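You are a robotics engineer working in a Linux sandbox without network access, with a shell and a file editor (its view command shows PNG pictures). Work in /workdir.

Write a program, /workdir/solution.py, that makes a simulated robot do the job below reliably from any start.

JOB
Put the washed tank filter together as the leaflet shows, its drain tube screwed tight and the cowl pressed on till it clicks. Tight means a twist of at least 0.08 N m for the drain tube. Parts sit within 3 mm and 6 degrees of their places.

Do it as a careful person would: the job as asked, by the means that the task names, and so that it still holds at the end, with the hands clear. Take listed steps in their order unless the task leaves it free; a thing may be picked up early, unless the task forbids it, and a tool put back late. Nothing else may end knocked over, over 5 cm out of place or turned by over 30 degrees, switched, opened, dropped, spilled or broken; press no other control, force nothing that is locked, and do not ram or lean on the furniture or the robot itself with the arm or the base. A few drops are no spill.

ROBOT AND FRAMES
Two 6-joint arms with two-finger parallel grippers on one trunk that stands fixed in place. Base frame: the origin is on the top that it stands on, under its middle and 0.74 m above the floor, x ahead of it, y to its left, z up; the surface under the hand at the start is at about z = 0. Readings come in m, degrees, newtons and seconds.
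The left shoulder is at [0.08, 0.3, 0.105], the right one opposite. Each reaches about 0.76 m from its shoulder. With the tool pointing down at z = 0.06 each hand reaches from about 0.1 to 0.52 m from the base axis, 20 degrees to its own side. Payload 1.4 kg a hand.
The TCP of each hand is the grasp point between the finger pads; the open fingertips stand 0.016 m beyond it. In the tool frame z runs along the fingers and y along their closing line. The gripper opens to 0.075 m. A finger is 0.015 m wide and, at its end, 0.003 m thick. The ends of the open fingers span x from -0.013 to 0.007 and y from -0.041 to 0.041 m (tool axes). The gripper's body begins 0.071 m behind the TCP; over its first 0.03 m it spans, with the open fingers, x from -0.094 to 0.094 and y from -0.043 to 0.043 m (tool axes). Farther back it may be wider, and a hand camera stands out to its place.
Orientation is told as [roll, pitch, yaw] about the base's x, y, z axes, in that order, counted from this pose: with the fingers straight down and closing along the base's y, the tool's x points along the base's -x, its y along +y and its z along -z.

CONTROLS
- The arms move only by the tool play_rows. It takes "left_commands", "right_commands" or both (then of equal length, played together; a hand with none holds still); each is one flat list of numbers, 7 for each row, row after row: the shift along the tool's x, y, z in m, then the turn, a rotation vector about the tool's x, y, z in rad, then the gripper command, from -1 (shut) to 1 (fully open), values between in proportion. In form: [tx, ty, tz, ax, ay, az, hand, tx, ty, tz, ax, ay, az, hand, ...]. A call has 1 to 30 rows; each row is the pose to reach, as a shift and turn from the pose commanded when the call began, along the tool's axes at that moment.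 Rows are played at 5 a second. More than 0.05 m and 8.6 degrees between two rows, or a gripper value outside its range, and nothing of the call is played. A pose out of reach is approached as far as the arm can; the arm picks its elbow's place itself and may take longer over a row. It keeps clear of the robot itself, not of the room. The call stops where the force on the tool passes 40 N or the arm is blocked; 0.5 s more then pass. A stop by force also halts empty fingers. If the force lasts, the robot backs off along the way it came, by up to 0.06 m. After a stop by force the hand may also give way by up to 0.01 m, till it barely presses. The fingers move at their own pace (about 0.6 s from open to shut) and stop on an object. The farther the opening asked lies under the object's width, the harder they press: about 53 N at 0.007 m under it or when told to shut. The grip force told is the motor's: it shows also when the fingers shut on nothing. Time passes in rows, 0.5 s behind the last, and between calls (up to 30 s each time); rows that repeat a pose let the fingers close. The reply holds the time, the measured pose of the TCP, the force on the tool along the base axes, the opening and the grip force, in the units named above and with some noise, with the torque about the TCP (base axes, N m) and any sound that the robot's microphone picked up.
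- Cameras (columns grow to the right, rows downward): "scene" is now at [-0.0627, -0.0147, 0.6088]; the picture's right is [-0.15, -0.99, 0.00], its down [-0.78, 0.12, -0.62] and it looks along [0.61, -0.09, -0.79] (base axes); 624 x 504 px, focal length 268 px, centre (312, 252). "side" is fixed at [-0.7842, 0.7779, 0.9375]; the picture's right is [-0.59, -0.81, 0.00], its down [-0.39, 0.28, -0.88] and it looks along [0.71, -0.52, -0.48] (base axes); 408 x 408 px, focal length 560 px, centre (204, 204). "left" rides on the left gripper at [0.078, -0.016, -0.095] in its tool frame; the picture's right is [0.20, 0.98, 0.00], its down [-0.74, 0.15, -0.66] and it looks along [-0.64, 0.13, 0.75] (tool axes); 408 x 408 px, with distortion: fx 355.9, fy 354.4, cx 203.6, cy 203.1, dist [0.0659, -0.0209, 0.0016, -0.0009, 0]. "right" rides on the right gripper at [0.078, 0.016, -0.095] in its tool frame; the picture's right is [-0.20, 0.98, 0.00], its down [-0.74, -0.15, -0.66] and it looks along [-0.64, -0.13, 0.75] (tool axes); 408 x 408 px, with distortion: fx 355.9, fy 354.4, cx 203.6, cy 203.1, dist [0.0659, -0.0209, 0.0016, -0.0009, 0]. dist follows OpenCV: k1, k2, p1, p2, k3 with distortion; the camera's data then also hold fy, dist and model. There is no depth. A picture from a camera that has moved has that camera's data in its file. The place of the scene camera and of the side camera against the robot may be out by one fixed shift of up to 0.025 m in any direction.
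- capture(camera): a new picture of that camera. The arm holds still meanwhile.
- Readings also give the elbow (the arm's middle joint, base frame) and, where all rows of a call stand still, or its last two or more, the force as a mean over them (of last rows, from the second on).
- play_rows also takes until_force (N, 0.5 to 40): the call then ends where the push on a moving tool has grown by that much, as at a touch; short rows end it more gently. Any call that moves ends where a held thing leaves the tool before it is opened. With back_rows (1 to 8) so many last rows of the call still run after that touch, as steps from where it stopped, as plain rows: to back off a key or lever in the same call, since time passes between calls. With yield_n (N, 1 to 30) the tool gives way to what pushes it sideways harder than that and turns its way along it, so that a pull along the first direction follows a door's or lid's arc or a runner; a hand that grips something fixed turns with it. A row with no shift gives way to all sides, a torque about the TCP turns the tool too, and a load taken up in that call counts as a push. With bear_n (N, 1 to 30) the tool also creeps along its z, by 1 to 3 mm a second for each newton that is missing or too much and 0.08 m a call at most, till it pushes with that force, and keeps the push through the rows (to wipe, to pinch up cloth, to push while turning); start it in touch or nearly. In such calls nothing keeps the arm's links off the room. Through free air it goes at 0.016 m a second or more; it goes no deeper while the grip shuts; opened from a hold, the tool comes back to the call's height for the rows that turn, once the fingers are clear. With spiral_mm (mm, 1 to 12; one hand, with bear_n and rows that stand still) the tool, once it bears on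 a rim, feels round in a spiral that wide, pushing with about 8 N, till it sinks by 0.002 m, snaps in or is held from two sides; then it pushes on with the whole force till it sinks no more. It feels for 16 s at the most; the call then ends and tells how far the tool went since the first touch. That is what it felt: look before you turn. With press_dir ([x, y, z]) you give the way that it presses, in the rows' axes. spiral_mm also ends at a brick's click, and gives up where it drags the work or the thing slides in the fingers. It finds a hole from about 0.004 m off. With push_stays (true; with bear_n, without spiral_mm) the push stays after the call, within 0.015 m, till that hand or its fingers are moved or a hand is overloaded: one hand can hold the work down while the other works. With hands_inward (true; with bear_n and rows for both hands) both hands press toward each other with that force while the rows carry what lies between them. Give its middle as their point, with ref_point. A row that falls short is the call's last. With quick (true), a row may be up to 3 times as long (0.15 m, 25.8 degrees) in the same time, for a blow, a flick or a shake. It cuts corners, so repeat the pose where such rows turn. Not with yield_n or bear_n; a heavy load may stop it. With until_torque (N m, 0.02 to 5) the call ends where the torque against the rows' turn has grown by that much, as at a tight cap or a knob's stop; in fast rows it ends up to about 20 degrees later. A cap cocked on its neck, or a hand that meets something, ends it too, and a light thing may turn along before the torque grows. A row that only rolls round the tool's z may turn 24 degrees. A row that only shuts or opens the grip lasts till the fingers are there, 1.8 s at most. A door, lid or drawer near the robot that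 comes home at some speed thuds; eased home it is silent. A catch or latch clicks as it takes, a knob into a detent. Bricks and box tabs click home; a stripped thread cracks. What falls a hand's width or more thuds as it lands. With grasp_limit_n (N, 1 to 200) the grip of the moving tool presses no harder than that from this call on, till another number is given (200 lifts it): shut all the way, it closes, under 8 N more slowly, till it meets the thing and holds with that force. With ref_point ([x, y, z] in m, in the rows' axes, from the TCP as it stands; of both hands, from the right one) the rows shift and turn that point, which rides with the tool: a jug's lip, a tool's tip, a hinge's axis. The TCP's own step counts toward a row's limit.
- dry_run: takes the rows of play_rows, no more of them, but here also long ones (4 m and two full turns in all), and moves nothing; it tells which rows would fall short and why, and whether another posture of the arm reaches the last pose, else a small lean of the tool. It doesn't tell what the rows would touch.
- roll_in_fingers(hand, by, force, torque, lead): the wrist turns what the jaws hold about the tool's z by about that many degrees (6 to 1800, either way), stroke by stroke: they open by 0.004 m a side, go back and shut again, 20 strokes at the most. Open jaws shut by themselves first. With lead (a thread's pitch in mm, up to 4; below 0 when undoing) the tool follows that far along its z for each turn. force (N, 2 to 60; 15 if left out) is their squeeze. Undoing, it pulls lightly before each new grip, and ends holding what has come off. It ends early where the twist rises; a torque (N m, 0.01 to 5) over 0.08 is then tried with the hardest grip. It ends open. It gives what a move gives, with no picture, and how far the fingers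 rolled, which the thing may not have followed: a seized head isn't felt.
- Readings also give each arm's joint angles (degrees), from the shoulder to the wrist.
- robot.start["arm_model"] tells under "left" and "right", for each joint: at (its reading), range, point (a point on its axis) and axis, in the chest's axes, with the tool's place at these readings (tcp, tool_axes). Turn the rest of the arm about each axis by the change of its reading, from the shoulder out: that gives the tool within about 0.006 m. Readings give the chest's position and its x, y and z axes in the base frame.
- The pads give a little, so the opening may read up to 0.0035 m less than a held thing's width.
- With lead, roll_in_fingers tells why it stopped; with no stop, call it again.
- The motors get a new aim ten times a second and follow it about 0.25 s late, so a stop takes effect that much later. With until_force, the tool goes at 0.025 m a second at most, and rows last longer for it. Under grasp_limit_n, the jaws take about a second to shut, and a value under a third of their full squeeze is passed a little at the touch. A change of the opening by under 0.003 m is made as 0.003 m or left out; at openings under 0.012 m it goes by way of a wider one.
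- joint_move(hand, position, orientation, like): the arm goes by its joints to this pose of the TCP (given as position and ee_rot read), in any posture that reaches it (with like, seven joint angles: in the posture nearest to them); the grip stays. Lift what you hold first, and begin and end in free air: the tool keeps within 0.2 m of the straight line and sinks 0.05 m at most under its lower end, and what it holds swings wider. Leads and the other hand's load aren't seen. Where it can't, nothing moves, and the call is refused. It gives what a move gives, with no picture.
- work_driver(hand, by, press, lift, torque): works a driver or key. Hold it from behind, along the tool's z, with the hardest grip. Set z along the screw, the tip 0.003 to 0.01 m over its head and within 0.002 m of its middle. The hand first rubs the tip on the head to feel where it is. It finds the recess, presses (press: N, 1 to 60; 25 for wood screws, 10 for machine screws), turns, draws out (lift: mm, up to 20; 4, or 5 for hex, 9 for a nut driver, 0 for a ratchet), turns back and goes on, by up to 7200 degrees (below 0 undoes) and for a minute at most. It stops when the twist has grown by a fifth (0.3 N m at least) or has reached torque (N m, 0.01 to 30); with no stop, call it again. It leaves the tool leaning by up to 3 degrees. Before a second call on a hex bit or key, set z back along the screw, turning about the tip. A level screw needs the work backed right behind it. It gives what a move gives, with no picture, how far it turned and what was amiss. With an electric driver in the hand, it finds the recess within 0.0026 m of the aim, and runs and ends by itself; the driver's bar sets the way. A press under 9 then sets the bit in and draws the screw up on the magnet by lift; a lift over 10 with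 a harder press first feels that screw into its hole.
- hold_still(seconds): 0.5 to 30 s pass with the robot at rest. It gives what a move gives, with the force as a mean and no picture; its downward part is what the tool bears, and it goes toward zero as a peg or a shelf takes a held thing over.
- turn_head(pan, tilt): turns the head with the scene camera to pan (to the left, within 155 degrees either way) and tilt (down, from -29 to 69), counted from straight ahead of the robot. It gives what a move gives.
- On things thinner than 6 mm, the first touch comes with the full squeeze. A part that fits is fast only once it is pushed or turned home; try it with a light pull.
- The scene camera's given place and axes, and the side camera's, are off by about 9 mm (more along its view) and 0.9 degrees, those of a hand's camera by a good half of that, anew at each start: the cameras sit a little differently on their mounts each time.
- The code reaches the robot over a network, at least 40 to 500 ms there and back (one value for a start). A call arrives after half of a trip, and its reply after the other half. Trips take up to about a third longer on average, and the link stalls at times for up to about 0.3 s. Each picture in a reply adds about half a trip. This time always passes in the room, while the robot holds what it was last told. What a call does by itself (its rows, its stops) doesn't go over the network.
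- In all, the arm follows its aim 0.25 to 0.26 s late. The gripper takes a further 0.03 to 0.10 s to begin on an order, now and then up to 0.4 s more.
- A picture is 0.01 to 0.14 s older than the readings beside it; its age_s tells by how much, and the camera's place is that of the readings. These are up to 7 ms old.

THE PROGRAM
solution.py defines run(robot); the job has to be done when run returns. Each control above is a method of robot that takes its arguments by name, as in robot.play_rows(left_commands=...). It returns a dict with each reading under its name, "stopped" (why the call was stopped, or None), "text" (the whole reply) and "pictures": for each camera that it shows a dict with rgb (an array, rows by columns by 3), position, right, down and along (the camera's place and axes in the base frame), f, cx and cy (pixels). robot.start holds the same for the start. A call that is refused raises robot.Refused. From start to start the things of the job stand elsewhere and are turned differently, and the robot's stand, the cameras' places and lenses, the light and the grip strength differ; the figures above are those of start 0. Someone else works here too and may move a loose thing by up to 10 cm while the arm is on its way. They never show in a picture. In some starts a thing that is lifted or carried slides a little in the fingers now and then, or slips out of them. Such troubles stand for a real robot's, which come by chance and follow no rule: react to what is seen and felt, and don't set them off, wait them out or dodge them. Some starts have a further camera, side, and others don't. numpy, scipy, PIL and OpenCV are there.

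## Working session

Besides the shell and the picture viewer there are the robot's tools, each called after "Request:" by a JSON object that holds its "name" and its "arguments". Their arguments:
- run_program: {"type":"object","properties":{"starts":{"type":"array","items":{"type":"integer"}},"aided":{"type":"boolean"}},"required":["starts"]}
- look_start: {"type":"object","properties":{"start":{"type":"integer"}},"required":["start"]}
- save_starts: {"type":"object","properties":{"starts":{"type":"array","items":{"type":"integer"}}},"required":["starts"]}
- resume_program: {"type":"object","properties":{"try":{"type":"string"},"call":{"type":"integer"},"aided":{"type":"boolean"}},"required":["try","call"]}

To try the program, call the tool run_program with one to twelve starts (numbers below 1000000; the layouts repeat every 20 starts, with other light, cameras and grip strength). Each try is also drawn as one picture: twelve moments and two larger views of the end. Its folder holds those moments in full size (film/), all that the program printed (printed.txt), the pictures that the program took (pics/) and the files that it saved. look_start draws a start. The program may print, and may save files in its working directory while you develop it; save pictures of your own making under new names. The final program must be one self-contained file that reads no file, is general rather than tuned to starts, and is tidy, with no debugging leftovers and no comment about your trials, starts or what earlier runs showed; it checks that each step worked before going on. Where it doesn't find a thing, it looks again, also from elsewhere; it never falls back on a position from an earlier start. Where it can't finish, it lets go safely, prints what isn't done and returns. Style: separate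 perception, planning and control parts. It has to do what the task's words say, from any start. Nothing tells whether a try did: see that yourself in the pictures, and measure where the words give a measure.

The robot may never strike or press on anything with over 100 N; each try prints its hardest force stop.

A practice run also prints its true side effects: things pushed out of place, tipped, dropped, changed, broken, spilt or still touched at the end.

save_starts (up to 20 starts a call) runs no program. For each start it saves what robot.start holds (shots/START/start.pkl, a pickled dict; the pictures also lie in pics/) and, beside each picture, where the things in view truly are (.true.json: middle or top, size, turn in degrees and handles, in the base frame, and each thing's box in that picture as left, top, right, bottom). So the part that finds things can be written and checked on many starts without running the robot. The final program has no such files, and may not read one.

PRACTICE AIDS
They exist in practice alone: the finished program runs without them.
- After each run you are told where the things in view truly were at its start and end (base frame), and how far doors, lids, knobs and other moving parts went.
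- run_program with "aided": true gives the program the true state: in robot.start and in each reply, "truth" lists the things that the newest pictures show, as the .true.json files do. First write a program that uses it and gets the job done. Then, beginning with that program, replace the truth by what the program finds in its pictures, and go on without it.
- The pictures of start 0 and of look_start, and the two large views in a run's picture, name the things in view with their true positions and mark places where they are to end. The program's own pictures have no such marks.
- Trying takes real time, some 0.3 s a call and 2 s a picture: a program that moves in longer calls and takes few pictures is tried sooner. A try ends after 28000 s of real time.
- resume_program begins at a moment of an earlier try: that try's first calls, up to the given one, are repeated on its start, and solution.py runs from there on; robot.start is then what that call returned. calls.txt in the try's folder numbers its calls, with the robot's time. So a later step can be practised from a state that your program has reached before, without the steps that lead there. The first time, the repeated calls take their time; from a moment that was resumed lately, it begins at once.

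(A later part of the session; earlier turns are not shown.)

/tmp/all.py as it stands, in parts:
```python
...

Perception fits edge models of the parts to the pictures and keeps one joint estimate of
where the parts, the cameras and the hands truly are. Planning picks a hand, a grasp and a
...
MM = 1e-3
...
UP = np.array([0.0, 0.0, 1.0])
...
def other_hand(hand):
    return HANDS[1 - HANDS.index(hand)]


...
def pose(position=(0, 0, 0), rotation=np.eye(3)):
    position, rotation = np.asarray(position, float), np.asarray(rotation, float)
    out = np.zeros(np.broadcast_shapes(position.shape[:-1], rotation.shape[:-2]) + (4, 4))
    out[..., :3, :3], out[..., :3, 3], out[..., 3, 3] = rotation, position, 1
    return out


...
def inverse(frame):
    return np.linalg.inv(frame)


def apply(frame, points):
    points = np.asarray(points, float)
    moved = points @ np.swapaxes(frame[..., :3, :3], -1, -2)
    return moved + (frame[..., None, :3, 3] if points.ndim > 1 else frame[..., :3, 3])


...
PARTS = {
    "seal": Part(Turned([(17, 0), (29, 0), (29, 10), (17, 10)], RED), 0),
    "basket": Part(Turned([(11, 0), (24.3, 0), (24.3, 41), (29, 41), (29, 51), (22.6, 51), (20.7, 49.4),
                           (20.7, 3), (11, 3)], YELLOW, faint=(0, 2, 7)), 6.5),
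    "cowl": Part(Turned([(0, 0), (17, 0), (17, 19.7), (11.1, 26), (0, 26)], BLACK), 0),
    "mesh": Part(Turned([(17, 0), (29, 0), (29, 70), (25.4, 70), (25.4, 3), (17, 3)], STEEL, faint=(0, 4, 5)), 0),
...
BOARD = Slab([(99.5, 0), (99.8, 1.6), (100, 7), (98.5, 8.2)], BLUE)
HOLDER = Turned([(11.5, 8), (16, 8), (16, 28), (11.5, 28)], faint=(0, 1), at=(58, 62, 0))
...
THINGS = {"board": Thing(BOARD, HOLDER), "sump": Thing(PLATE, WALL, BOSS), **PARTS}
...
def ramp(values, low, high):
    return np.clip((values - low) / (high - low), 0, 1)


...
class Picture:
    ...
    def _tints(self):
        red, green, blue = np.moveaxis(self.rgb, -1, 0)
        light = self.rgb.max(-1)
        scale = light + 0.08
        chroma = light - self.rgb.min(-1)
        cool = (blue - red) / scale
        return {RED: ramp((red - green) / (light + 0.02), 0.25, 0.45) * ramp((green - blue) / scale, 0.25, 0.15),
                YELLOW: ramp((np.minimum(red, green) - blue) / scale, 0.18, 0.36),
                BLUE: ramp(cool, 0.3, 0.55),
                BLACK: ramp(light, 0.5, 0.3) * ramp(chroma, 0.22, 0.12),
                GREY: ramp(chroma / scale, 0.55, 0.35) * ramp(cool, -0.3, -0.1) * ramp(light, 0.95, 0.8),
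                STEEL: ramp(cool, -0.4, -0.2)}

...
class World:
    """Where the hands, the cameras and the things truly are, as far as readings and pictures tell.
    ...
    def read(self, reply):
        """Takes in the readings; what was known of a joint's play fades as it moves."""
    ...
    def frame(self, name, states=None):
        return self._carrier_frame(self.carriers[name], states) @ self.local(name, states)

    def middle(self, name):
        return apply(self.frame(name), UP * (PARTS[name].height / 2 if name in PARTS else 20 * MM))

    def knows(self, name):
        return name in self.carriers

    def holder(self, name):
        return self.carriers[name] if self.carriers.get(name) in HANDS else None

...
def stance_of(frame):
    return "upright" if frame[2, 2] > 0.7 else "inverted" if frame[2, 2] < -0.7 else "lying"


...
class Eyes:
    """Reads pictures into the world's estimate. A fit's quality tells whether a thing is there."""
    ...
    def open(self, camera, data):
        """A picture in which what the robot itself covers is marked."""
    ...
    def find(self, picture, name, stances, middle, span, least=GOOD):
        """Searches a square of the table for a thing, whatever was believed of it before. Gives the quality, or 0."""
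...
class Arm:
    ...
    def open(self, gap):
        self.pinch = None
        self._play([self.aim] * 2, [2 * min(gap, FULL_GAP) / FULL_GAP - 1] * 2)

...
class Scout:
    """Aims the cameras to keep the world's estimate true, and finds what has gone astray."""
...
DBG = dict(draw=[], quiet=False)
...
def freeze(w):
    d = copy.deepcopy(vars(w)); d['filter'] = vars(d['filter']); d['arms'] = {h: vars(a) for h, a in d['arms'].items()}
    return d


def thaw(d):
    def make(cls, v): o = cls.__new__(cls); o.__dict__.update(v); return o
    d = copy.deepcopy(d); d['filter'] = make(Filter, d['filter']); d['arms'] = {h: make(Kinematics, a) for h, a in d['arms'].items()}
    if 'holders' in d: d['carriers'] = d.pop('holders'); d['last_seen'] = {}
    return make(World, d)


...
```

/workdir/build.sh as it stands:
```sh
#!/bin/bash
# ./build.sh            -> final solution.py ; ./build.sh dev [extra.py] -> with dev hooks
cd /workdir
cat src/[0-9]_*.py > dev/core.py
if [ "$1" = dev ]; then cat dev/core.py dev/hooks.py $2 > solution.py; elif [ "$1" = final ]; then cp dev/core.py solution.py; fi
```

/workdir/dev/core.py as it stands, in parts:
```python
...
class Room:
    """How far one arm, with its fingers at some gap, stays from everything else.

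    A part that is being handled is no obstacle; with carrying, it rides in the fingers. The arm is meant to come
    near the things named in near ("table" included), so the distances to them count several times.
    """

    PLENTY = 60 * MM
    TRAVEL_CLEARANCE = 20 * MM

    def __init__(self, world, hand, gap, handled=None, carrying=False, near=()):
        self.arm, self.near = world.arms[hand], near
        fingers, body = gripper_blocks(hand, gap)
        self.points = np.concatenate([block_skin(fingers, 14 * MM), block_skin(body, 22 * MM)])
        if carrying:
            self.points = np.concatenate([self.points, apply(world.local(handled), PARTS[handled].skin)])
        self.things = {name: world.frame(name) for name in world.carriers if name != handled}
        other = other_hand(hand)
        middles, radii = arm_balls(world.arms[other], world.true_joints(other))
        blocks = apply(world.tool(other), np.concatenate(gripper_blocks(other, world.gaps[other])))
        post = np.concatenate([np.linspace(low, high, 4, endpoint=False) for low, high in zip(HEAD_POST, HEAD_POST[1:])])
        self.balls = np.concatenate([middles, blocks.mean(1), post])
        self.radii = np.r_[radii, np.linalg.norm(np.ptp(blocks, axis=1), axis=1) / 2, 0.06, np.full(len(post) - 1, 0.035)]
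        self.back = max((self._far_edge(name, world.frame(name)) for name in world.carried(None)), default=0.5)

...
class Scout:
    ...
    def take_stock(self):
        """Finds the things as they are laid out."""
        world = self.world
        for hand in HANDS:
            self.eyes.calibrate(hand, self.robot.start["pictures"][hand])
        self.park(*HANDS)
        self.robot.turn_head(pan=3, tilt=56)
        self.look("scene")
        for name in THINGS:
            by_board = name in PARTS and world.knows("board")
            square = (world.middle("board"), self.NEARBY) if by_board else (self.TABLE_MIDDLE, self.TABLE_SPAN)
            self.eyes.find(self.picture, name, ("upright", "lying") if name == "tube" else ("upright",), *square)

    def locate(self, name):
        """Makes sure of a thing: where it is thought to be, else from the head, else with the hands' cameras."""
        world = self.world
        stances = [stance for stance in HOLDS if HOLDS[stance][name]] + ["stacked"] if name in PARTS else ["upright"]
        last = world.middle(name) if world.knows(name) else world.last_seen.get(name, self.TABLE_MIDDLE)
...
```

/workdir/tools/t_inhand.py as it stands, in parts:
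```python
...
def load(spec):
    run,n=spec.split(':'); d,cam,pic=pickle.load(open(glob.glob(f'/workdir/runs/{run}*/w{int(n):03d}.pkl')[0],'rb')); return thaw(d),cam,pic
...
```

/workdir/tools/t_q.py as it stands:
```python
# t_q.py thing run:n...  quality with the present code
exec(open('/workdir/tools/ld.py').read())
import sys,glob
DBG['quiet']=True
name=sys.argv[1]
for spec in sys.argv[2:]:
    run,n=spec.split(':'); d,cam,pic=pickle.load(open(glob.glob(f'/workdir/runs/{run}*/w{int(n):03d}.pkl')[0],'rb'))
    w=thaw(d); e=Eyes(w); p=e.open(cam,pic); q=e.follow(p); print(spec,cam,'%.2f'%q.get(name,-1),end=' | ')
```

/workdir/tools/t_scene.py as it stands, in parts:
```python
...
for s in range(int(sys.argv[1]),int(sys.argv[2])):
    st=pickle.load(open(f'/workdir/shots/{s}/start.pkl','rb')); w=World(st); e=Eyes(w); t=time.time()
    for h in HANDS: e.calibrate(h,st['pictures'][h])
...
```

View /tmp/s.png

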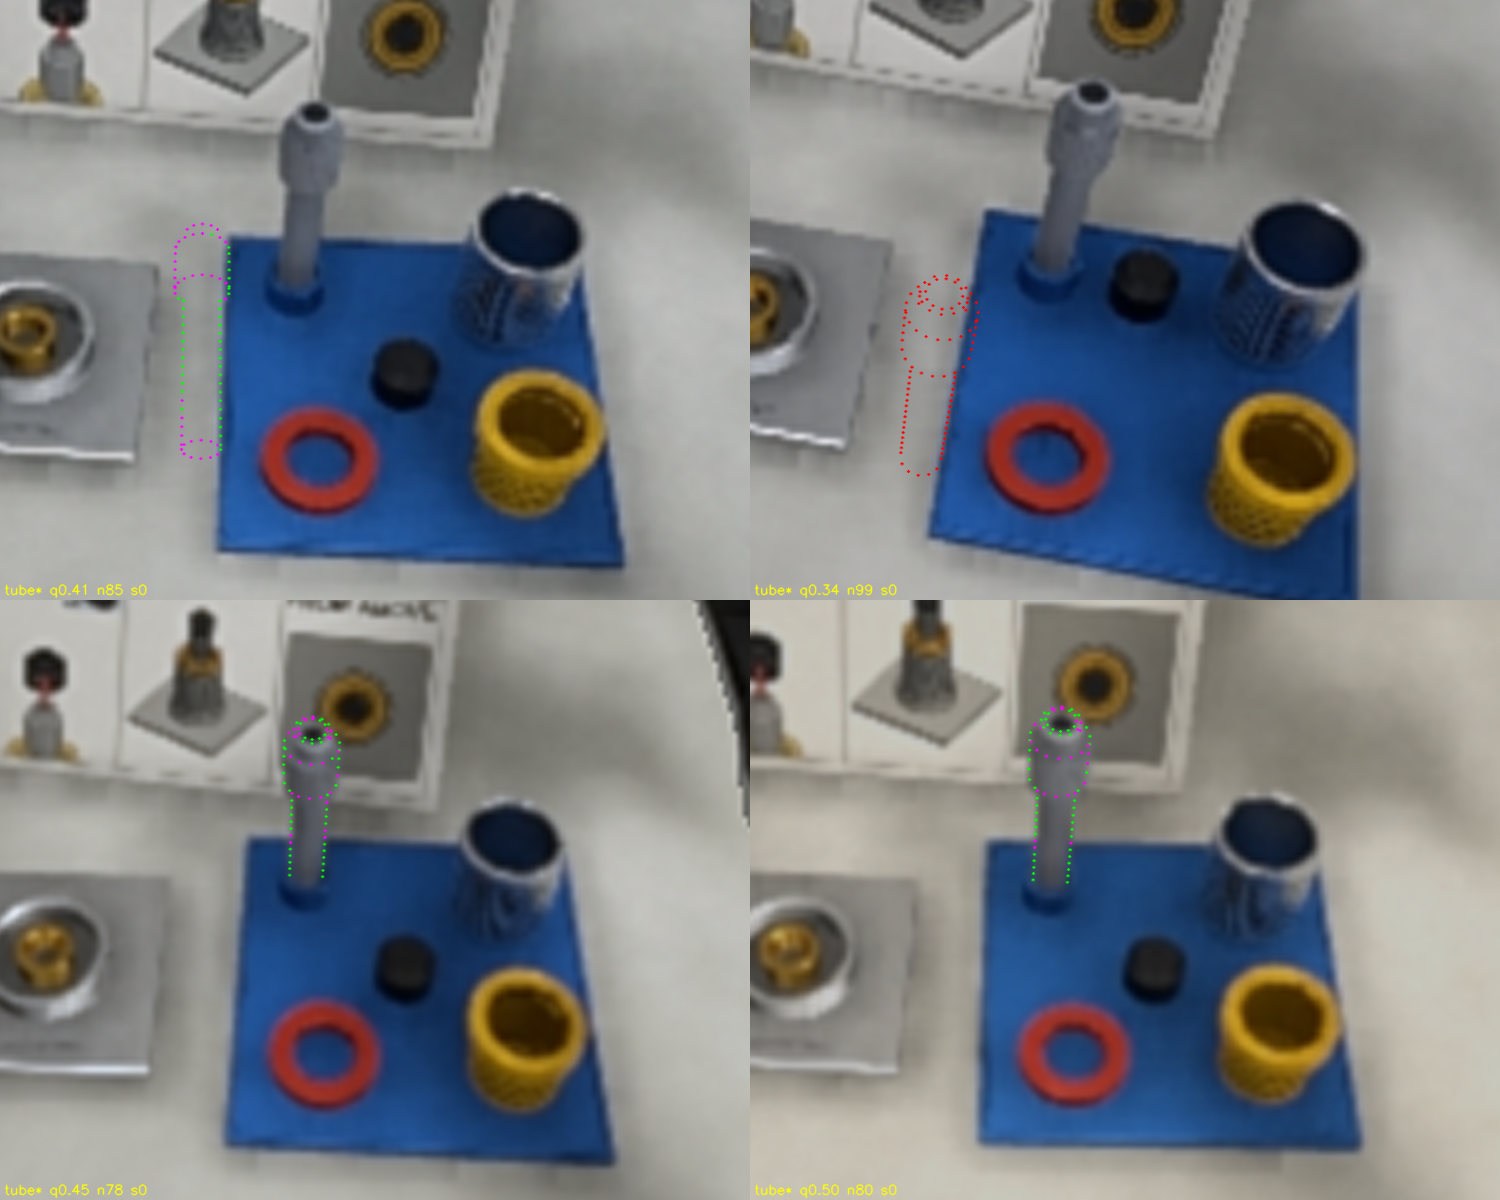

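```bash
cd /workdir && cat > tools/ed.py <<'E'
def sub(path, old, new):
    path='/workdir/src/'+[f for f in __import__('os').listdir('/workdir/src') if f.startswith(str(path))][0] if not str(path).startswith(('/','dev','tools')) else path
    s=open(path).read(); assert s.count(old)==1,(path,old,s.count(old)); open(path,'w').write(s.replace(old,new))
E
python3 - <<'E'
exec(open('/workdir/tools/ed.py').read())
sub(3,'''ramp(cool, -0.3, -0.1) * ramp(light, 0.95, 0.8),''','''ramp(cool, -0.18, 0.02) * ramp(light, 0.9, 0.7),''')
E
./build.sh; python3 tools/t_q.py tube 022:{151,154,156,158,160,162,175,186,188,191,193,203,204,212,214,353,355,363,399,414,434,450} 016:176 016:190 017:245 017:267; echo
cat > /tmp/t.py <<'E'
exec(open('/workdir/tools/ld.py').read())
import sys
DBG['quiet']=True
for s in range(int(sys.argv[1]),int(sys.argv[2])):
    st=pickle.load(open(f'/workdir/shots/{s}/start.pkl','rb')); w=World(st); e=Eyes(w)
    p=e.open('scene',st['pictures']['scene'])
    for n in list(THINGS)[:-1]:
        sq=(w.middle('board'),Scout.NEARBY) if n in PARTS and w.knows('board') else (Scout.TABLE_MIDDLE,Scout.TABLE_SPAN)
        e.find(p,n,('upright',),*sq)
    f=freeze(w); a=e.find(p,'tube',('upright',),apply(w.frame('board'),HOLDER.at),10*MM,least=.05); pa=apply(inverse(w.frame('board')),w.frame('tube')[:3,3])*1e3 if a else None
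    w=thaw(f); e=Eyes(w); b=e.find(p,'tube',('upright','lying'),w.middle('board'),.13,least=.05)
    print(s,'holder %.2f'%a,pa,'any %.2f'%b,stance_of(w.frame('tube')),apply(inverse(w.frame('board')),w.frame('tube')[:3,3])*1e3)
E
python3 /tmp/t.py 0 20 > /tmp/a.txt & python3 /tmp/t.py 20 40 > /tmp/b.txt; wait; cat /tmp/a.txt /tmp/b.txt
```

```text
022:151 scene 0.64 | 022:154 left 0.74 | 022:156 left 0.71 | 022:158 left 0.67 | 022:160 left 0.71 | 022:162 left 0.72 | 022:175 left 0.65 | 022:186 left 0.61 | 022:188 left 0.53 | 022:191 left 0.54 | 022:193 left 0.46 | 022:203 left 0.69 | 022:204 scene 0.50 | 022:212 left 0.59 | 022:214 left 0.41 | 022:353 left 0.65 | 022:355 left 0.76 | 022:363 left 0.65 | 022:399 left 0.68 | 022:414 left 0.70 | 022:434 scene 0.61 | 022:450 left 0.67 | 016:176 left 0.73 | 016:190 left 0.75 | 017:245 left 0.72 | 017:267 left 0.74 | 
0 holder 0.60 [56.75 62.59  8.  ] any 0.60 upright [56.73 62.62  8.  ]
1 holder 0.00 None any 0.73 lying [35.83 -6.35 17.69]
2 holder 0.66 [57.71 62.06  8.01] any 0.66 upright [57.69 62.06  8.01]
3 holder 0.52 [56.85 61.87  7.99] any 0.53 upright [58.35 61.85  7.99]
4 holder 0.54 [57.45 62.06  8.  ] any 0.54 upright [57.49 62.07  8.  ]
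5 holder 0.62 [57.1  61.98  8.  ] any 0.62 upright [57.13 61.98  8.  ]
6 holder 0.60 [60.9  62.18  8.01] any 0.60 upright [58.29 62.32  8.01]
7 holder 0.12 [72.61 60.72  8.01] any 0.71 lying [110.79 -12.1   17.63]
8 holder 0.59 [55.84 62.98  7.99] any 0.54 upright [63.87 61.99  7.99]
9 holder 0.52 [62.45 62.96  8.01] any 0.52 upright [62.15 62.9   8.01]
10 holder 0.59 [57.39 62.58  8.01] any 0.59 upright [57.29 62.57  8.01]
11 holder 0.58 [56.94 62.33  8.01] any 0.59 upright [57.08 62.36  8.01]
12 holder 0.09 [49.43 62.11  8.02] any 0.68 lying [  8.62 124.61  17.62]
13 holder 0.08 [52.1  62.17  8.01] any 0.72 lying [ 1.75 80.1  18.1 ]
14 holder 0.69 [57.81 62.27  8.01] any 0.69 upright [57.8  62.26  8.01]
15 holder 0.64 [57.23 62.1   8.  ] any 0.64 upright [57.19 62.11  8.  ]
16 holder 0.12 [53.23 61.61  8.  ] any 0.58 lying [ 4.75 42.9  18.  ]
17 holder 0.63 [57.52 61.78  8.  ] any 0.62 upright [57.45 61.8   8.  ]
18 holder 0.10 [51.01 62.76  8.01] any 0.72 lying [64.46 10.51 18.53]
19 holder 0.14 [50.54 56.93  8.  ] any 0.66 lying [ -9.23 135.98  18.45]
20 holder 0.62 [61.1  61.94  7.99] any 0.62 upright [61.27 62.01  7.99]
21 holder 0.00 None any 0.71 lying [36.31 -6.7  17.54]
22 holder 0.63 [57.96 62.35  8.01] any 0.63 upright [57.92 62.36  8.01]
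23 holder 0.57 [58.17 62.09  8.  ] any 0.53 upright [64.56 62.21  8.  ]
24 holder 0.45 [63.17 61.99  8.  ] any 0.46 upright [62.27 62.2   8.  ]
25 holder 0.67 [57.77 61.99  8.01] any 0.67 upright [57.76 61.99  8.01]
26 holder 0.65 [57.4  62.38  8.  ] any 0.64 upright [57.41 62.41  8.  ]
27 holder 0.09 [44.06 53.98  8.01] any 0.66 lying [111.66 -11.44  17.93]
28 holder 0.60 [56.91 62.04  8.01] any 0.61 upright [56.68 62.01  8.01]
29 holder 0.60 [57.58 61.97  8.01] any 0.60 upright [57.57 61.97  8.01]
30 holder 0.57 [61.47 62.23  8.  ] any 0.59 upright [62.48 62.38  8.  ]
31 holder 0.55 [62.1  62.08  8.01] any 0.54 upright [56.99 62.26  8.  ]
32 holder 0.10 [69.79 67.22  8.01] any 0.62 lying [  8.44 125.43  18.82]
33 holder 0.06 [48.15 61.81  8.02] any 0.69 lying [ 1.53 80.18 17.92]
34 holder 0.66 [58.43 61.95  8.  ] any 0.65 upright [58.45 61.96  8.  ]
35 holder 0.61 [57.15 61.93  8.  ] any 0.62 upright [57.12 61.92  8.  ]
36 holder 0.14 [55.19 62.49  8.02] any 0.64 lying [-4.03 46.69 17.97]
37 holder 0.68 [58.09 61.91  8.01] any 0.68 upright [58.08 61.94  8.01]
38 holder 0.10 [63.08 62.46  8.  ] any 0.71 lying [64.45 10.43 18.24]
39 holder 0.11 [50.01 61.01  8.01] any 0.70 lying [ -8.68 135.75  17.88]
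```

```bash
cd /workdir && python3 - <<'E'
exec(open('/workdir/tools/ed.py').read())
sub(5,'''        for name in THINGS:
            by_board = name in PARTS and world.knows("board")
            square = (world.middle("board"), self.NEARBY) if by_board else (self.TABLE_MIDDLE, self.TABLE_SPAN)
            self.eyes.find(self.picture, name, ("upright", "lying") if name == "tube" else ("upright",), *square)
''','''        for name in THINGS:
            searches = [(["upright"], self.TABLE_MIDDLE, self.TABLE_SPAN)]
            if name == "tube" and world.knows("board"):
                searches = [(["upright"], apply(world.frame("board"), HOLDER.at), 10 * MM),
                            (["lying"], world.middle("board"), self.NEARBY)]
            elif name in PARTS and world.knows("board"):
                searches = [(["upright"], world.middle("board"), self.NEARBY)]
            any(self.eyes.find(self.picture, name, *search) for search in searches)
''')
sub(4,'''        other = other_hand(hand)
        middles''','''        if world.knows("board") and not world.knows("tube"):
            self.things["tube"] = world.frame("board") @ pose(HOLDER.at + UP * BOARD.top)
        other = other_hand(hand)
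        middles''')
sub(4,'''    the things named in near''' if False else '''    near the things named in near ("table" included), so the distances to them count several times.
''','''    near the things named in near ("table" included), so the distances to them count several times. A tube that
    hasn't been found may be standing in its holder.
''')
E
./build.sh dev
```

```text
(no output)
```

Request:
{"name": "run_program", "arguments": {"starts": [5,1]}}

```text
start 5: the program ran to its end; ended at 581 s after 377 calls; force stops 0; side effects: none; picture: runs/023_start5/film.png
truly, at the start (base frame, m): sump seal middle [0.273, -0.03, 0.013], turned 90.0 degrees; mesh filter middle [0.375, -0.132, 0.043], turned 90.0 degrees; crumb basket middle [0.273, -0.132, 0.034], turned 90.0 degrees; drain tube middle [0.383, -0.018, 0.077], turned 90.0 degrees; tube cowl middle [0.325, -0.075, 0.021], turned 90.0 degrees; filter sump middle [0.325, 0.13, 0.014], turned -90.0 degrees; blue filter board middle [0.325, -0.08, 0.014], turned -90.0 degrees; leaflet middle [0.573, 0.089, 0.133], turned -83.0 degrees; amber water glass middle [0.348, -0.584, 0.041], turned 90.0 degrees; wash jet middle [0.326, 0.6, 0.023], turned 90.0 degrees; wash jet middle [0.264, 0.6, 0.023], turned 90.0 degrees; blue jet board middle [0.295, 0.63, 0.01], turned -90.0 degrees; wash jet middle [0.202, 0.6, 0.023], turned 90.0 degrees; wash jet middle [0.326, 0.66, 0.023], turned 90.0 degrees; green water glass middle [0.152, -0.584, 0.044], turned 90.0 degrees; drive jet middle [0.264, 0.66, 0.023], turned 90.0 degrees
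truly, at the end (base frame, m): 
0.33 52.57] axis [0.74 0.25] 
       cowl on sump [  0.44  -0.   155.93] axis [-0.18  0.05] in hand [ 2.84 -0.17 22.76] axis [-0.57 -0.   -0.82]
       tube on sump [-1.65 -0.58 14.57] axis [0.86 0.16] 
  #366 right settle(0) at [309.96 124.19 176.33] miss [-0.06  0.21  0.86 -0.05 -0.18 -0.1 ] F [1.1, 2.0, 0.8] Tz 0.02 gap 32.8 31.4
  #367 right move(1) at [310.34 125.22 164.14] miss [ 0.32  1.24  0.18  0.25 -0.21  0.01] F [-1.0, -3.4, -1.5] Tz 0.06 gap 32.8 31.5
  #368 look right corr [ 0.65 -0.25  0.08]: basket q0.82 n179 s4 | cowl q0.73 n91 s0 | tube q0.75 n70 s1 | mesh q0.35 n37 s1
       basket on sump [-0.19 -0.26 52.54] axis [0.73 0.18] 
       cowl on sump [  1.3    0.72 143.94] axis [-0.23 -0.35] in hand [ 3.01 -0.12 22.57] axis [-0.57 -0.   -0.82]
       tube on sump [-1.7  -0.62 14.63] axis [0.87 0.16] 
  #369 right move(1) at [310.37 125.06 163.12] miss [ 0.37  0.94  1.13  0.35 -0.23  0.03] F [-2.6, -4.5, -4.4] Tz 0.04 gap 32.8 31.1
   #370 play_rows {} -> STOP None | HEARD snap
     pressed: tip [ -0.97  -0.91 142.63] F [-3.1, -5.42, 17.13] [-2.6, -4.8, 18.8] T [0.06, -0.03, 0.01] lag [-0.03  6.78  4.9   6.97 -0.07 -0.09]
     pressed: tip [  0.69   0.53 147.61] F None [1.0, 2.9, 1.2] T [0.06, -0.02, -0.07] lag [ 0.05  0.4   0.09  0.5  -0.11 -0.04]
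  #371 right press(2) at [311.05 125.53 161.3 ] miss [ 1.05  1.42 -0.69  0.35 -0.23 -0.07] F [1.0, 2.9, 1.2] Tz -0.07 gap 32.8 31.1
  #372 look right corr [ 0.2  -0.04  0.23]: basket q0.79 n190 s0 | cowl q0.79 n91 s0 | tube q0.72 n62 s0 | mesh q0.35 n46 s0
       basket on sump [-0.15 -0.21 52.52] axis [0.69 0.13] 
       cowl on sump [  1.47   1.19 141.4 ] axis [ 0.17 -0.32] in hand [ 3.   -0.06 22.37] axis [-0.58 -0.01 -0.82]
       tube on sump [-1.67 -0.61 14.66] axis [0.85 0.15] 
  #373 right open(1) at [310.84 125.59 161.42]  F [0.5, -0.2, -0.3] Tz -0.04 gap 49.7 0.0
  #374 right move(1) at [293.2  100.83 206.03] miss [ 0.29  1.56 -0.23  0.1  -0.09  0.1 ] F [-2.1, -3.1, -3.4] Tz -0.01 gap 49.7 0.0
  #375 look right corr [-0.62  0.66 -0.35]: basket q0.83 n118 s3 | cowl q0.90 n105 s0 | tube q0.72 n54 s0
       basket on sump [-0.21 -0.19 52.51] axis [0.77 0.11] 
       cowl on sump [  1.53   1.14 140.71] axis [ 0.81 -0.02] 
       tube on sump [-1.76 -0.57 14.68] axis [0.89 0.11] 
== #375 leave   (670s)
  #377 right travel(2) at [ 255.24 -342.11  190.01] miss [-0.39 -0.33  0.01  0.14 -0.08  0.04] F [-0.6, -0.2, -0.5] Tz -0.01 gap 49.7 0.1
The tank filter is together.
== end #377 looks 113  674s

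start 1: the program ran to its end; ended at 1660 s after 955 calls; force stops 0; side effects: none; picture: runs/023_start1/film.png
truly, at the start (base frame, m): 
truly, at the end (base frame, m): 
 [  1.16   0.19 150.52] axis [0.15 0.2 ] in hand [ 2.81  0.23 22.26] axis [-0.43  0.   -0.9 ]
       tube on sump [ 0.5  -0.21 10.44] axis [0.39 0.23] 
  #945 left settle(0) at [175.74 185.08 172.44] miss [-0.21 -0.07 -0.42 -0.2   0.15 -0.01] F [-0.6, -0.3, 0.5] Tz 0.03 gap 32.8 31.6
  #946 left move(1) at [175.86 184.33 161.93] miss [-0.09 -0.83  0.57 -0.22 -0.11 -0.04] F [0.7, -0.5, 0.8] Tz -0.04 gap 32.8 32.0
  #947 look left corr [ 0.57  0.21 -0.03]: basket q0.87 n159 s6 | board q0.83 n103 s2 | cowl q0.76 n104 s0 | tube q0.79 n64 s1 | mesh q0.26 n16 s0
       basket on sump [ 0.77 -1.22 48.61] axis [0.54 0.49] 
       cowl on sump [  1.76  -0.12 140.09] axis [-0.09  0.16] in hand [ 3.01  0.17 22.07] axis [-0.43  0.   -0.9 ]
       tube on sump [ 0.43 -0.22 10.48] axis [0.41 0.22] 
  #948 left move(1) at [176.4  184.34 160.44] miss [ 0.36 -0.53  1.13 -0.38 -0.43 -0.05] F [-0.7, 0.9, 0.5] Tz -0.02 gap 32.8 31.9
   #949 play_rows {} -> STOP None | HEARD snap
     pressed: tip [  2.74   0.17 141.02] F [-1.76, 0.47, 16.91] [-1.8, 0.0, 17.1] T [-0.06, -0.06, 0.01] lag [ 0.11  1.88  3.99  4.04  0.37 -0.05]
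     pressed: tip [  2.57  -1.06 142.54] F None [-2.7, 1.8, -3.4] T [-0.29, -0.08, -0.01] lag [ 0.03  0.24  0.14  0.11 -0.23  0.22]
  #950 left press(2) at [177.11 183.95 158.12] miss [ 1.06 -0.92 -1.19 -0.02 -0.22  0.1 ] F [-2.7, 1.8, -3.4] Tz -0.01 gap 32.8 32.0
  #951 look left corr [-0.12 -0.15  0.65]: basket q0.88 n166 s1 | board q0.83 n103 s4 | cowl q0.85 n103 s0 | tube q0.67 n51 s2 | mesh q0.31 n19 s4
       basket on sump [ 0.78 -1.31 48.63] axis [0.5  0.57] 
       cowl on sump [  2.42  -0.9  137.08] axis [0.22 0.03] in hand [ 2.92  0.18 22.01] axis [-0.44  0.01 -0.9 ]
       tube on sump [ 0.39 -0.26 10.56] axis [0.41 0.22] 
  #952 left open(1) at [177.19 184.11 159.07]  F [-0.8, 0.5, 1.2] Tz 0.01 gap 49.8 0.1
  #953 left move(1) at [160.77 201.97 207.77] miss [-0.24  0.19 -0.81  0.09  0.05 -0.07] F [2.0, 1.3, 0.4] Tz -0.06 gap 49.8 0.0
  #954 look left corr [ 0.1   0.14 -0.48]: basket q0.92 n79 s1 | board q0.84 n96 s0 | cowl q0.88 n120 s1 | tube q0.82 n35 s0
       basket on sump [ 0.76 -1.31 48.68] axis [0.48 0.55] 
       cowl on sump [  1.85  -0.48 137.09] axis [0.22 0.23] 
       tube on sump [ 0.36 -0.26 10.61] axis [0.4  0.21] 
== #954 leave   (1743s)
  #955 left travel(1) at [255.59 340.44 190.25] miss [ 0.06 -1.14  0.25 -0.    0.07 -0.1 ] F [-2.4, -0.4, -4.2] Tz -0.05 gap 49.8 0.0
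The tank filter is together.
== end #955 looks 240  1745s
```

```bash
cd /workdir; cat > tools/ov.sh <<'E'
#!/bin/bash
for d in /workdir/runs/$1*; do echo "--- $d"; grep "^== \|GRASP\|TAMP\|STROKES\|Setback\|STOP\|find\|Giving\|Not done\|together\|Trace\|Error" $d/printed.txt | grep -v "enter\|^== .* put" | sed 's/  */ /g; s/\[ /[/g; s/ \]/]/g; s/; the commanded pose.*|/ |/' | cut -c1-${W:-150}; done
E
chmod +x tools/ov.sh; tools/ov.sh 023
```

```text
--- /workdir/runs/023_start1
 #4 find board up in scene span 0.40 -> q0.78 [161.6 -35.1 -0.] axis [-0. 0.] (1.7s)
 #4 find sump up in scene span 0.40 -> q0.56 [157.57 179.84 0.] axis [-0. -0.] (1.9s)
 #4 find seal up in scene span 0.13 -> q0.95 [104.09 9.48 8.01] axis [-0.03 -0.01] (0.1s)
 #4 find basket up in scene span 0.13 -> q0.82 [113.51 -91.57 8.] axis [-0. 0.05] (0.1s)
 #4 find cowl up in scene span 0.13 -> q0.79 [160.91 -29.66 8.] axis [-0.01 0.01] (0.1s)
 #4 find mesh up in scene span 0.13 -> q0.52 [214.32 -81.96 7.99] axis [-0.07 0.02] (0.1s)
 #4 find tube up in scene span 0.01 -> q0.00 (0.0s)
 #4 find tube ly in scene span 0.13 -> q0.74 [197.11 -38.09 17.62] axis [-0.45 0.89 0.09] (1.8s)
== #4 fit seal (10s)
GRASP seal upright left cost 4.1 tilt 5 h 5 q [-78. 13. 111. 50. 0. 5.] home 0.8s
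== #37 tamp_seal (64s)
TAMP left tilt 0 q [-46. -9. 133. 56. -0. 2.]
TAMP left tilt 0 q [-32. -16. 138. 57. -0. -64.]
TAMP left tilt 0 q [-47. -9. 133. 56. -0. 9.]
TAMP left tilt 0 q [-33. -14. 138. 57. -0. -57.]
TAMP left tilt 0 q [-49. -9. 134. 56. -0. 15.]
Setback: the seal doesn't go down
== #95 recover (144s)
== #99 locate seal (150s)
 #100 find seal up,ly,st in scene span 0.13 -> q0.64 [178.2 176.27 19.01] axis [-0.03 -0.03] (0.5s)
 #102 find seal up,ly,st in left span 0.04 -> q0.72 [176.33 178.43 24.6] axis [0.43 0.03] (0.6s)
== #104 fit seal (159s)
Setback: no hand can take the seal where it is and bring it to its place
== #105 recover (162s)
== #109 locate seal (167s)
 #111 find seal up,ly,st in left span 0.04 -> q0.76 [177.7 178.52 22.1] axis [-0.06 0.01] (0.6s)
== #113 fit seal (174s)
== #113 tamp_seal (174s)
TAMP left tilt 0 q [-46. -9. 133. 56. -0. 2.]
TAMP left tilt 0 q [-32. -16. 139. 57. -0. -64.]
TAMP left tilt 0 q [-47. -9. 133. 56. -0. 9.]
TAMP left tilt 0 q [-33. -15. 138. 57. -0. -57.]
TAMP left tilt 0 q [-49. -9. 134. 56. -0. 15.]
Setback: the seal doesn't go down
== #167 recover (249s)
== #171 locate seal (254s)
 #172 find seal up,ly,st in scene span 0.13 -> q0.69 [177.57 175.51 22.01] axis [-0.03 -0.03] (0.5s)
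 #174 find seal up,ly,st in left span 0.04 -> q0.74 [177.34 178.65 22.1] axis [-0.07 0.01] (0.6s)
== #176 fit seal (263s)
== #176 tamp_seal (263s)
TAMP left tilt 0 q [-46. -9. 133. 56. -0. 2.]
TAMP left tilt 0 q [-32. -16. 139. 57. -0. -64.]
TAMP left tilt 0 q [-47. -9. 133. 56. -0. 9.]
TAMP left tilt 0 q [-33. -15. 138. 57. -0. -57.]
TAMP left tilt 0 q [-49. -9. 134. 56. -0. 15.]
Setback: the seal doesn't go down
== #232 recover (340s)
== #236 locate seal (345s)
 #237 find seal up,ly,st in scene span 0.13 -> q0.66 [177.66 175.53 22.01] axis [-0.03 -0.03] (0.5s)
 #239 find seal up,ly,st in left span 0.04 -> q0.71 [181.66 179.05 9.88] axis [0.26 0.05] (0.6s)
== #241 fit seal (354s)
== #241 tamp_seal (354s)
TAMP left tilt 0 q [-46. -9. 133. 56. -0. 2.]
TAMP left tilt 0 q [-32. -16. 139. 57. -0. -64.]
TAMP left tilt 0 q [-47. -9. 133. 56. -0. 9.]
TAMP left tilt 0 q [-33. -15. 138. 57. -0. -57.]
TAMP left tilt 0 q [-49. -9. 134. 56. -0. 15.]
Setback: the seal doesn't go down
== #303 recover (437s)
== #307 locate seal (442s)
 #308 find seal up,ly,st in scene span 0.13 -> q0.67 [176.57 174.42 25.01] axis [-0.03 -0.03] (0.5s)
 #310 find seal up,ly,st in left span 0.04 -> q0.72 [177.21 178.61 22.15] axis [-0.12 0.03] (0.6s)
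== #312 fit seal (451s)
== #312 tamp_seal (451s)
TAMP left tilt 0 q [-46. -9. 133. 56. -0. 2.]
TAMP left tilt 0 q [-32. -16. 139. 57. -0. -64.]
TAMP left tilt 0 q [-47. -9. 133. 56. -0. 9.]
TAMP left tilt 0 q [-33. -15. 138. 57. -0. -57.]
TAMP left tilt 0 q [-49. -9. 134. 56. -0. 15.]
Setback: the seal doesn't go down
== #375 recover (532s)
== #379 locate seal (537s)
 #380 find seal up,ly,st in scene span 0.13 -> q0.67 [177.54 175.44 22.01] axis [-0.03 -0.02] (0.5s)
 #382 find seal up,ly,st in left span 0.04 -> q0.68 [181.47 179. 9.87] axis [0.23 0.06] (0.6s)
== #384 fit seal (545s)
== #384 tamp_seal (545s)
TAMP left tilt 0 q [-46. -9. 133. 56. -0. 2.]
TAMP left tilt 0 q [-32. -16. 139. 57. -0. -64.]
TAMP left tilt 0 q [-47. -9. 133. 56. -0. 9.]
TAMP left tilt 0 q [-33. -15. 138. 57. -0. -57.]
TAMP left tilt 0 q [-49. -9. 134. 56. -0. 15.]
Setback: the seal doesn't go down
== #439 recover (622s)
== #443 locate seal (627s)
 #444 find seal up,ly,st in scene span 0.13 -> q0.67 [176.38 174.6 25.01] axis [-0.03 -0.02] (0.6s)
 #446 find seal up,ly,st in left span 0.04 -> q0.73 [177.05 178.67 22.12] axis [-0.13 0.06] (0.6s)
== #448 fit seal (636s)
== #448 tamp_seal (636s)
TAMP left tilt 0 q [-46. -9. 133. 56. -0. 2.]
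TAMP left tilt 0 q [-32. -16. 139. 57. -0. -64.]
TAMP left tilt 0 q [-47. -9. 133. 56. -0. 9.]
TAMP left tilt 0 q [-33. -15. 138. 57. -0. -57.]
TAMP left tilt 0 q [-49. -9. 134. 56. -0. 15.]
Setback: the seal doesn't go down
== #507 recover (713s)
== #511 locate seal (718s)
 #512 find seal up,ly,st in scene span 0.13 -> q0.68 [177.24 175.47 22.01] axis [-0.03 -0.03] (0.5s)
 #514 find seal up,ly,st in left span 0.04 -> q0.74 [177.03 178.72 22.06] axis [0.01 0.02] (0.6s)
== #516 fit seal (725s)
== #516 tamp_seal (725s)
TAMP left tilt 0 q [-44. -9. 133. 56. -0. -4.]
TAMP left tilt 0 q [-58. -16. 138. 57. -0. 62.]
== #537 fit mesh (757s)
GRASP mesh upright left cost 0.8 tilt 12 h 32 q [-66. 32. 78. 58. -1. -4.] home 1.0s
== #578 fit basket (838s)
GRASP basket upright left cost 1.0 tilt 12 h 44 q [-79. 26. 84. 57. 1. 1.] home 0.5s
Setback: the basket is not where it was
== #583 recover (845s)
== #590 locate basket (856s)
 #597 find basket up,ly,in,st in right span 0.04 -> q0.85 [158.04 -78.19 8.06] axis [-0.19 -0.52] (0.7s)
== #599 fit basket (871s)
GRASP basket upright right cost 3.1 tilt 32 h 44 q [63. -28. 142. 34. -7. -11.] home 0.4s
Setback: a pose is out of the arm's reach
== #660 recover (1016s)
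== #666 fit basket (1035s)
Setback: the basket can't be put in as it is held
== #667 recover (1039s)
== #670 fit basket (1045s)
GRASP basket upright right cost 3.1 tilt 32 h 44 q [27. -28. 144. 34. -11. -19.] home 0.3s
Setback: the basket doesn't go home
== #785 recover (1302s)
== #791 fit basket (1321s)
== #810 fit tube (1367s)
GRASP tube lying right cost 4.4 tilt 90 h 110 q [79. 25. 96. 51. 5. -36.] home 0.3s
== #851 screw_tube (1441s)
STROKES left tilt 22 angle 112 q [-45. -35. 126. 66. 1. 3.]
 #911 play_rows {'until_torque': 0.15} -> STOP stopped in row 13 (left hand): the torque grew by the amount asked | HEARD None
== #913 nip (1659s)
== #920 nip -> 0.26
== #921 fit cowl (1676s)
GRASP cowl upright left cost 3.0 tilt 25 h 6 q [-70. 7. 120. 28. -1. -2.] home 0.3s
 #949 play_rows {} -> STOP None | HEARD snap
== #954 leave (1743s)
The tank filter is together.
== end #955 looks 240 1745s
--- /workdir/runs/023_start5
 #4 find board up in scene span 0.40 -> q0.77 [296.76 -73.74 -0.] axis [-0. -0.] (1.9s)
 #4 find sump up in scene span 0.40 -> q0.64 [297.35 135.78 0.] axis [-0. -0.] (2.0s)
 #4 find seal up in scene span 0.13 -> q0.93 [244.91 -25.21 8.] axis [-0.01 0.02] (0.1s)
 #4 find basket up in scene span 0.13 -> q0.81 [245.31 -127.24 8.] axis [-0.01 0.05] (0.1s)
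 #4 find cowl up in scene span 0.13 -> q0.85 [297.39 -69.73 8.] axis [0.01 -0.] (0.1s)
 #4 find mesh up in scene span 0.13 -> q0.55 [346.4 -126.9 8.] axis [-0.02 0.09] (0.1s)
 #4 find tube up in scene span 0.01 -> q0.65 [354.33 -12.34 8.] axis [-0.01 -0.04] (0.0s)
== #4 fit seal (9s)
GRASP seal upright left cost 3.6 tilt 5 h 5 q [-58. 30. 88. 57. 1. 8.] home 0.9s
 #21 play_rows {} -> STOP stopped in row 6 (left hand): the held thing left the tool | HEARD None
Setback: the part slipped out of the fingers
== #21 recover (31s)
== #25 locate seal (36s)
 #26 find seal up,ly,st in scene span 0.13 -> q0.94 [262.67 -33.42 8.] axis [-0.05 0.02] (0.3s)
 #32 find seal up,ly,st in right span 0.04 -> q0.69 [268.31 -29.49 8.06] axis [-0.11 -0.19] (0.3s)
== #34 fit seal (49s)
GRASP seal upright right cost 6.4 tilt 15 h 5 q [56. 13. 111. 40. 0. 1.] home 0.9s
== #61 tamp_seal (88s)
Setback: no hand can press on the seal
== #61 recover (88s)
== #66 locate seal (94s)
 #68 find seal up,ly,st in left span 0.04 -> q0.68 [316.01 132.77 25.03] axis [0.15 0.17] (0.5s)
== #70 fit seal (100s)
== #70 tamp_seal (100s)
TAMP left tilt 0 q [-33. 20. 102. 59. -0. -1.]
TAMP left tilt 0 q [-41. 13. 110. 56. -0. 71.]
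== #92 fit mesh (134s)
GRASP mesh upright left cost 2.0 tilt 22 h 32 q [-54. 50. 49. 59. -0. -0.] home 0.8s
== #124 fit basket (191s)
GRASP basket upright left cost 1.9 tilt 22 h 44 q [-64. 34. 73. 50. 1. 3.] home 0.4s
 #131 find basket up in left span 0.13 -> q0.71 [343.61 -122.74 7.92] axis [0.22 0.03] (0.1s)
Setback: the basket is not where it was
== #131 recover (200s)
== #138 locate basket (209s)
 #141 find basket up,ly,in,st in right span 0.04 -> q0.87 [343.15 -122.13 8.03] axis [-0.24 -0.07] (0.6s)
== #143 fit basket (216s)
GRASP basket upright right cost 3.1 tilt 32 h 44 q [31. -6. 127. 27. -2. -4.] home 0.3s
== #176 fit tube (269s)
GRASP tube upright right cost 3.1 tilt 45 h 101 q [42. 2. 113. 20. 1. 0.] home 0.1s
== #226 screw_tube (342s)
STROKES right tilt 32 angle 80 q [60. 31. 66. 51. 2. 3.]
 #327 play_rows {'until_torque': 0.15} -> STOP stopped in row 9 (right hand): the torque grew by the amount asked | HEARD None
== #329 nip (602s)
== #338 nip -> 0.27
== #339 fit cowl (617s)
GRASP cowl upright right cost 3.5 tilt 35 h 6 q [41. -2. 134. 13. 0. 1.] home 0.3s
 #370 play_rows {} -> STOP None | HEARD snap
== #375 leave (670s)
The tank filter is together.
== end #377 looks 113 674s
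```

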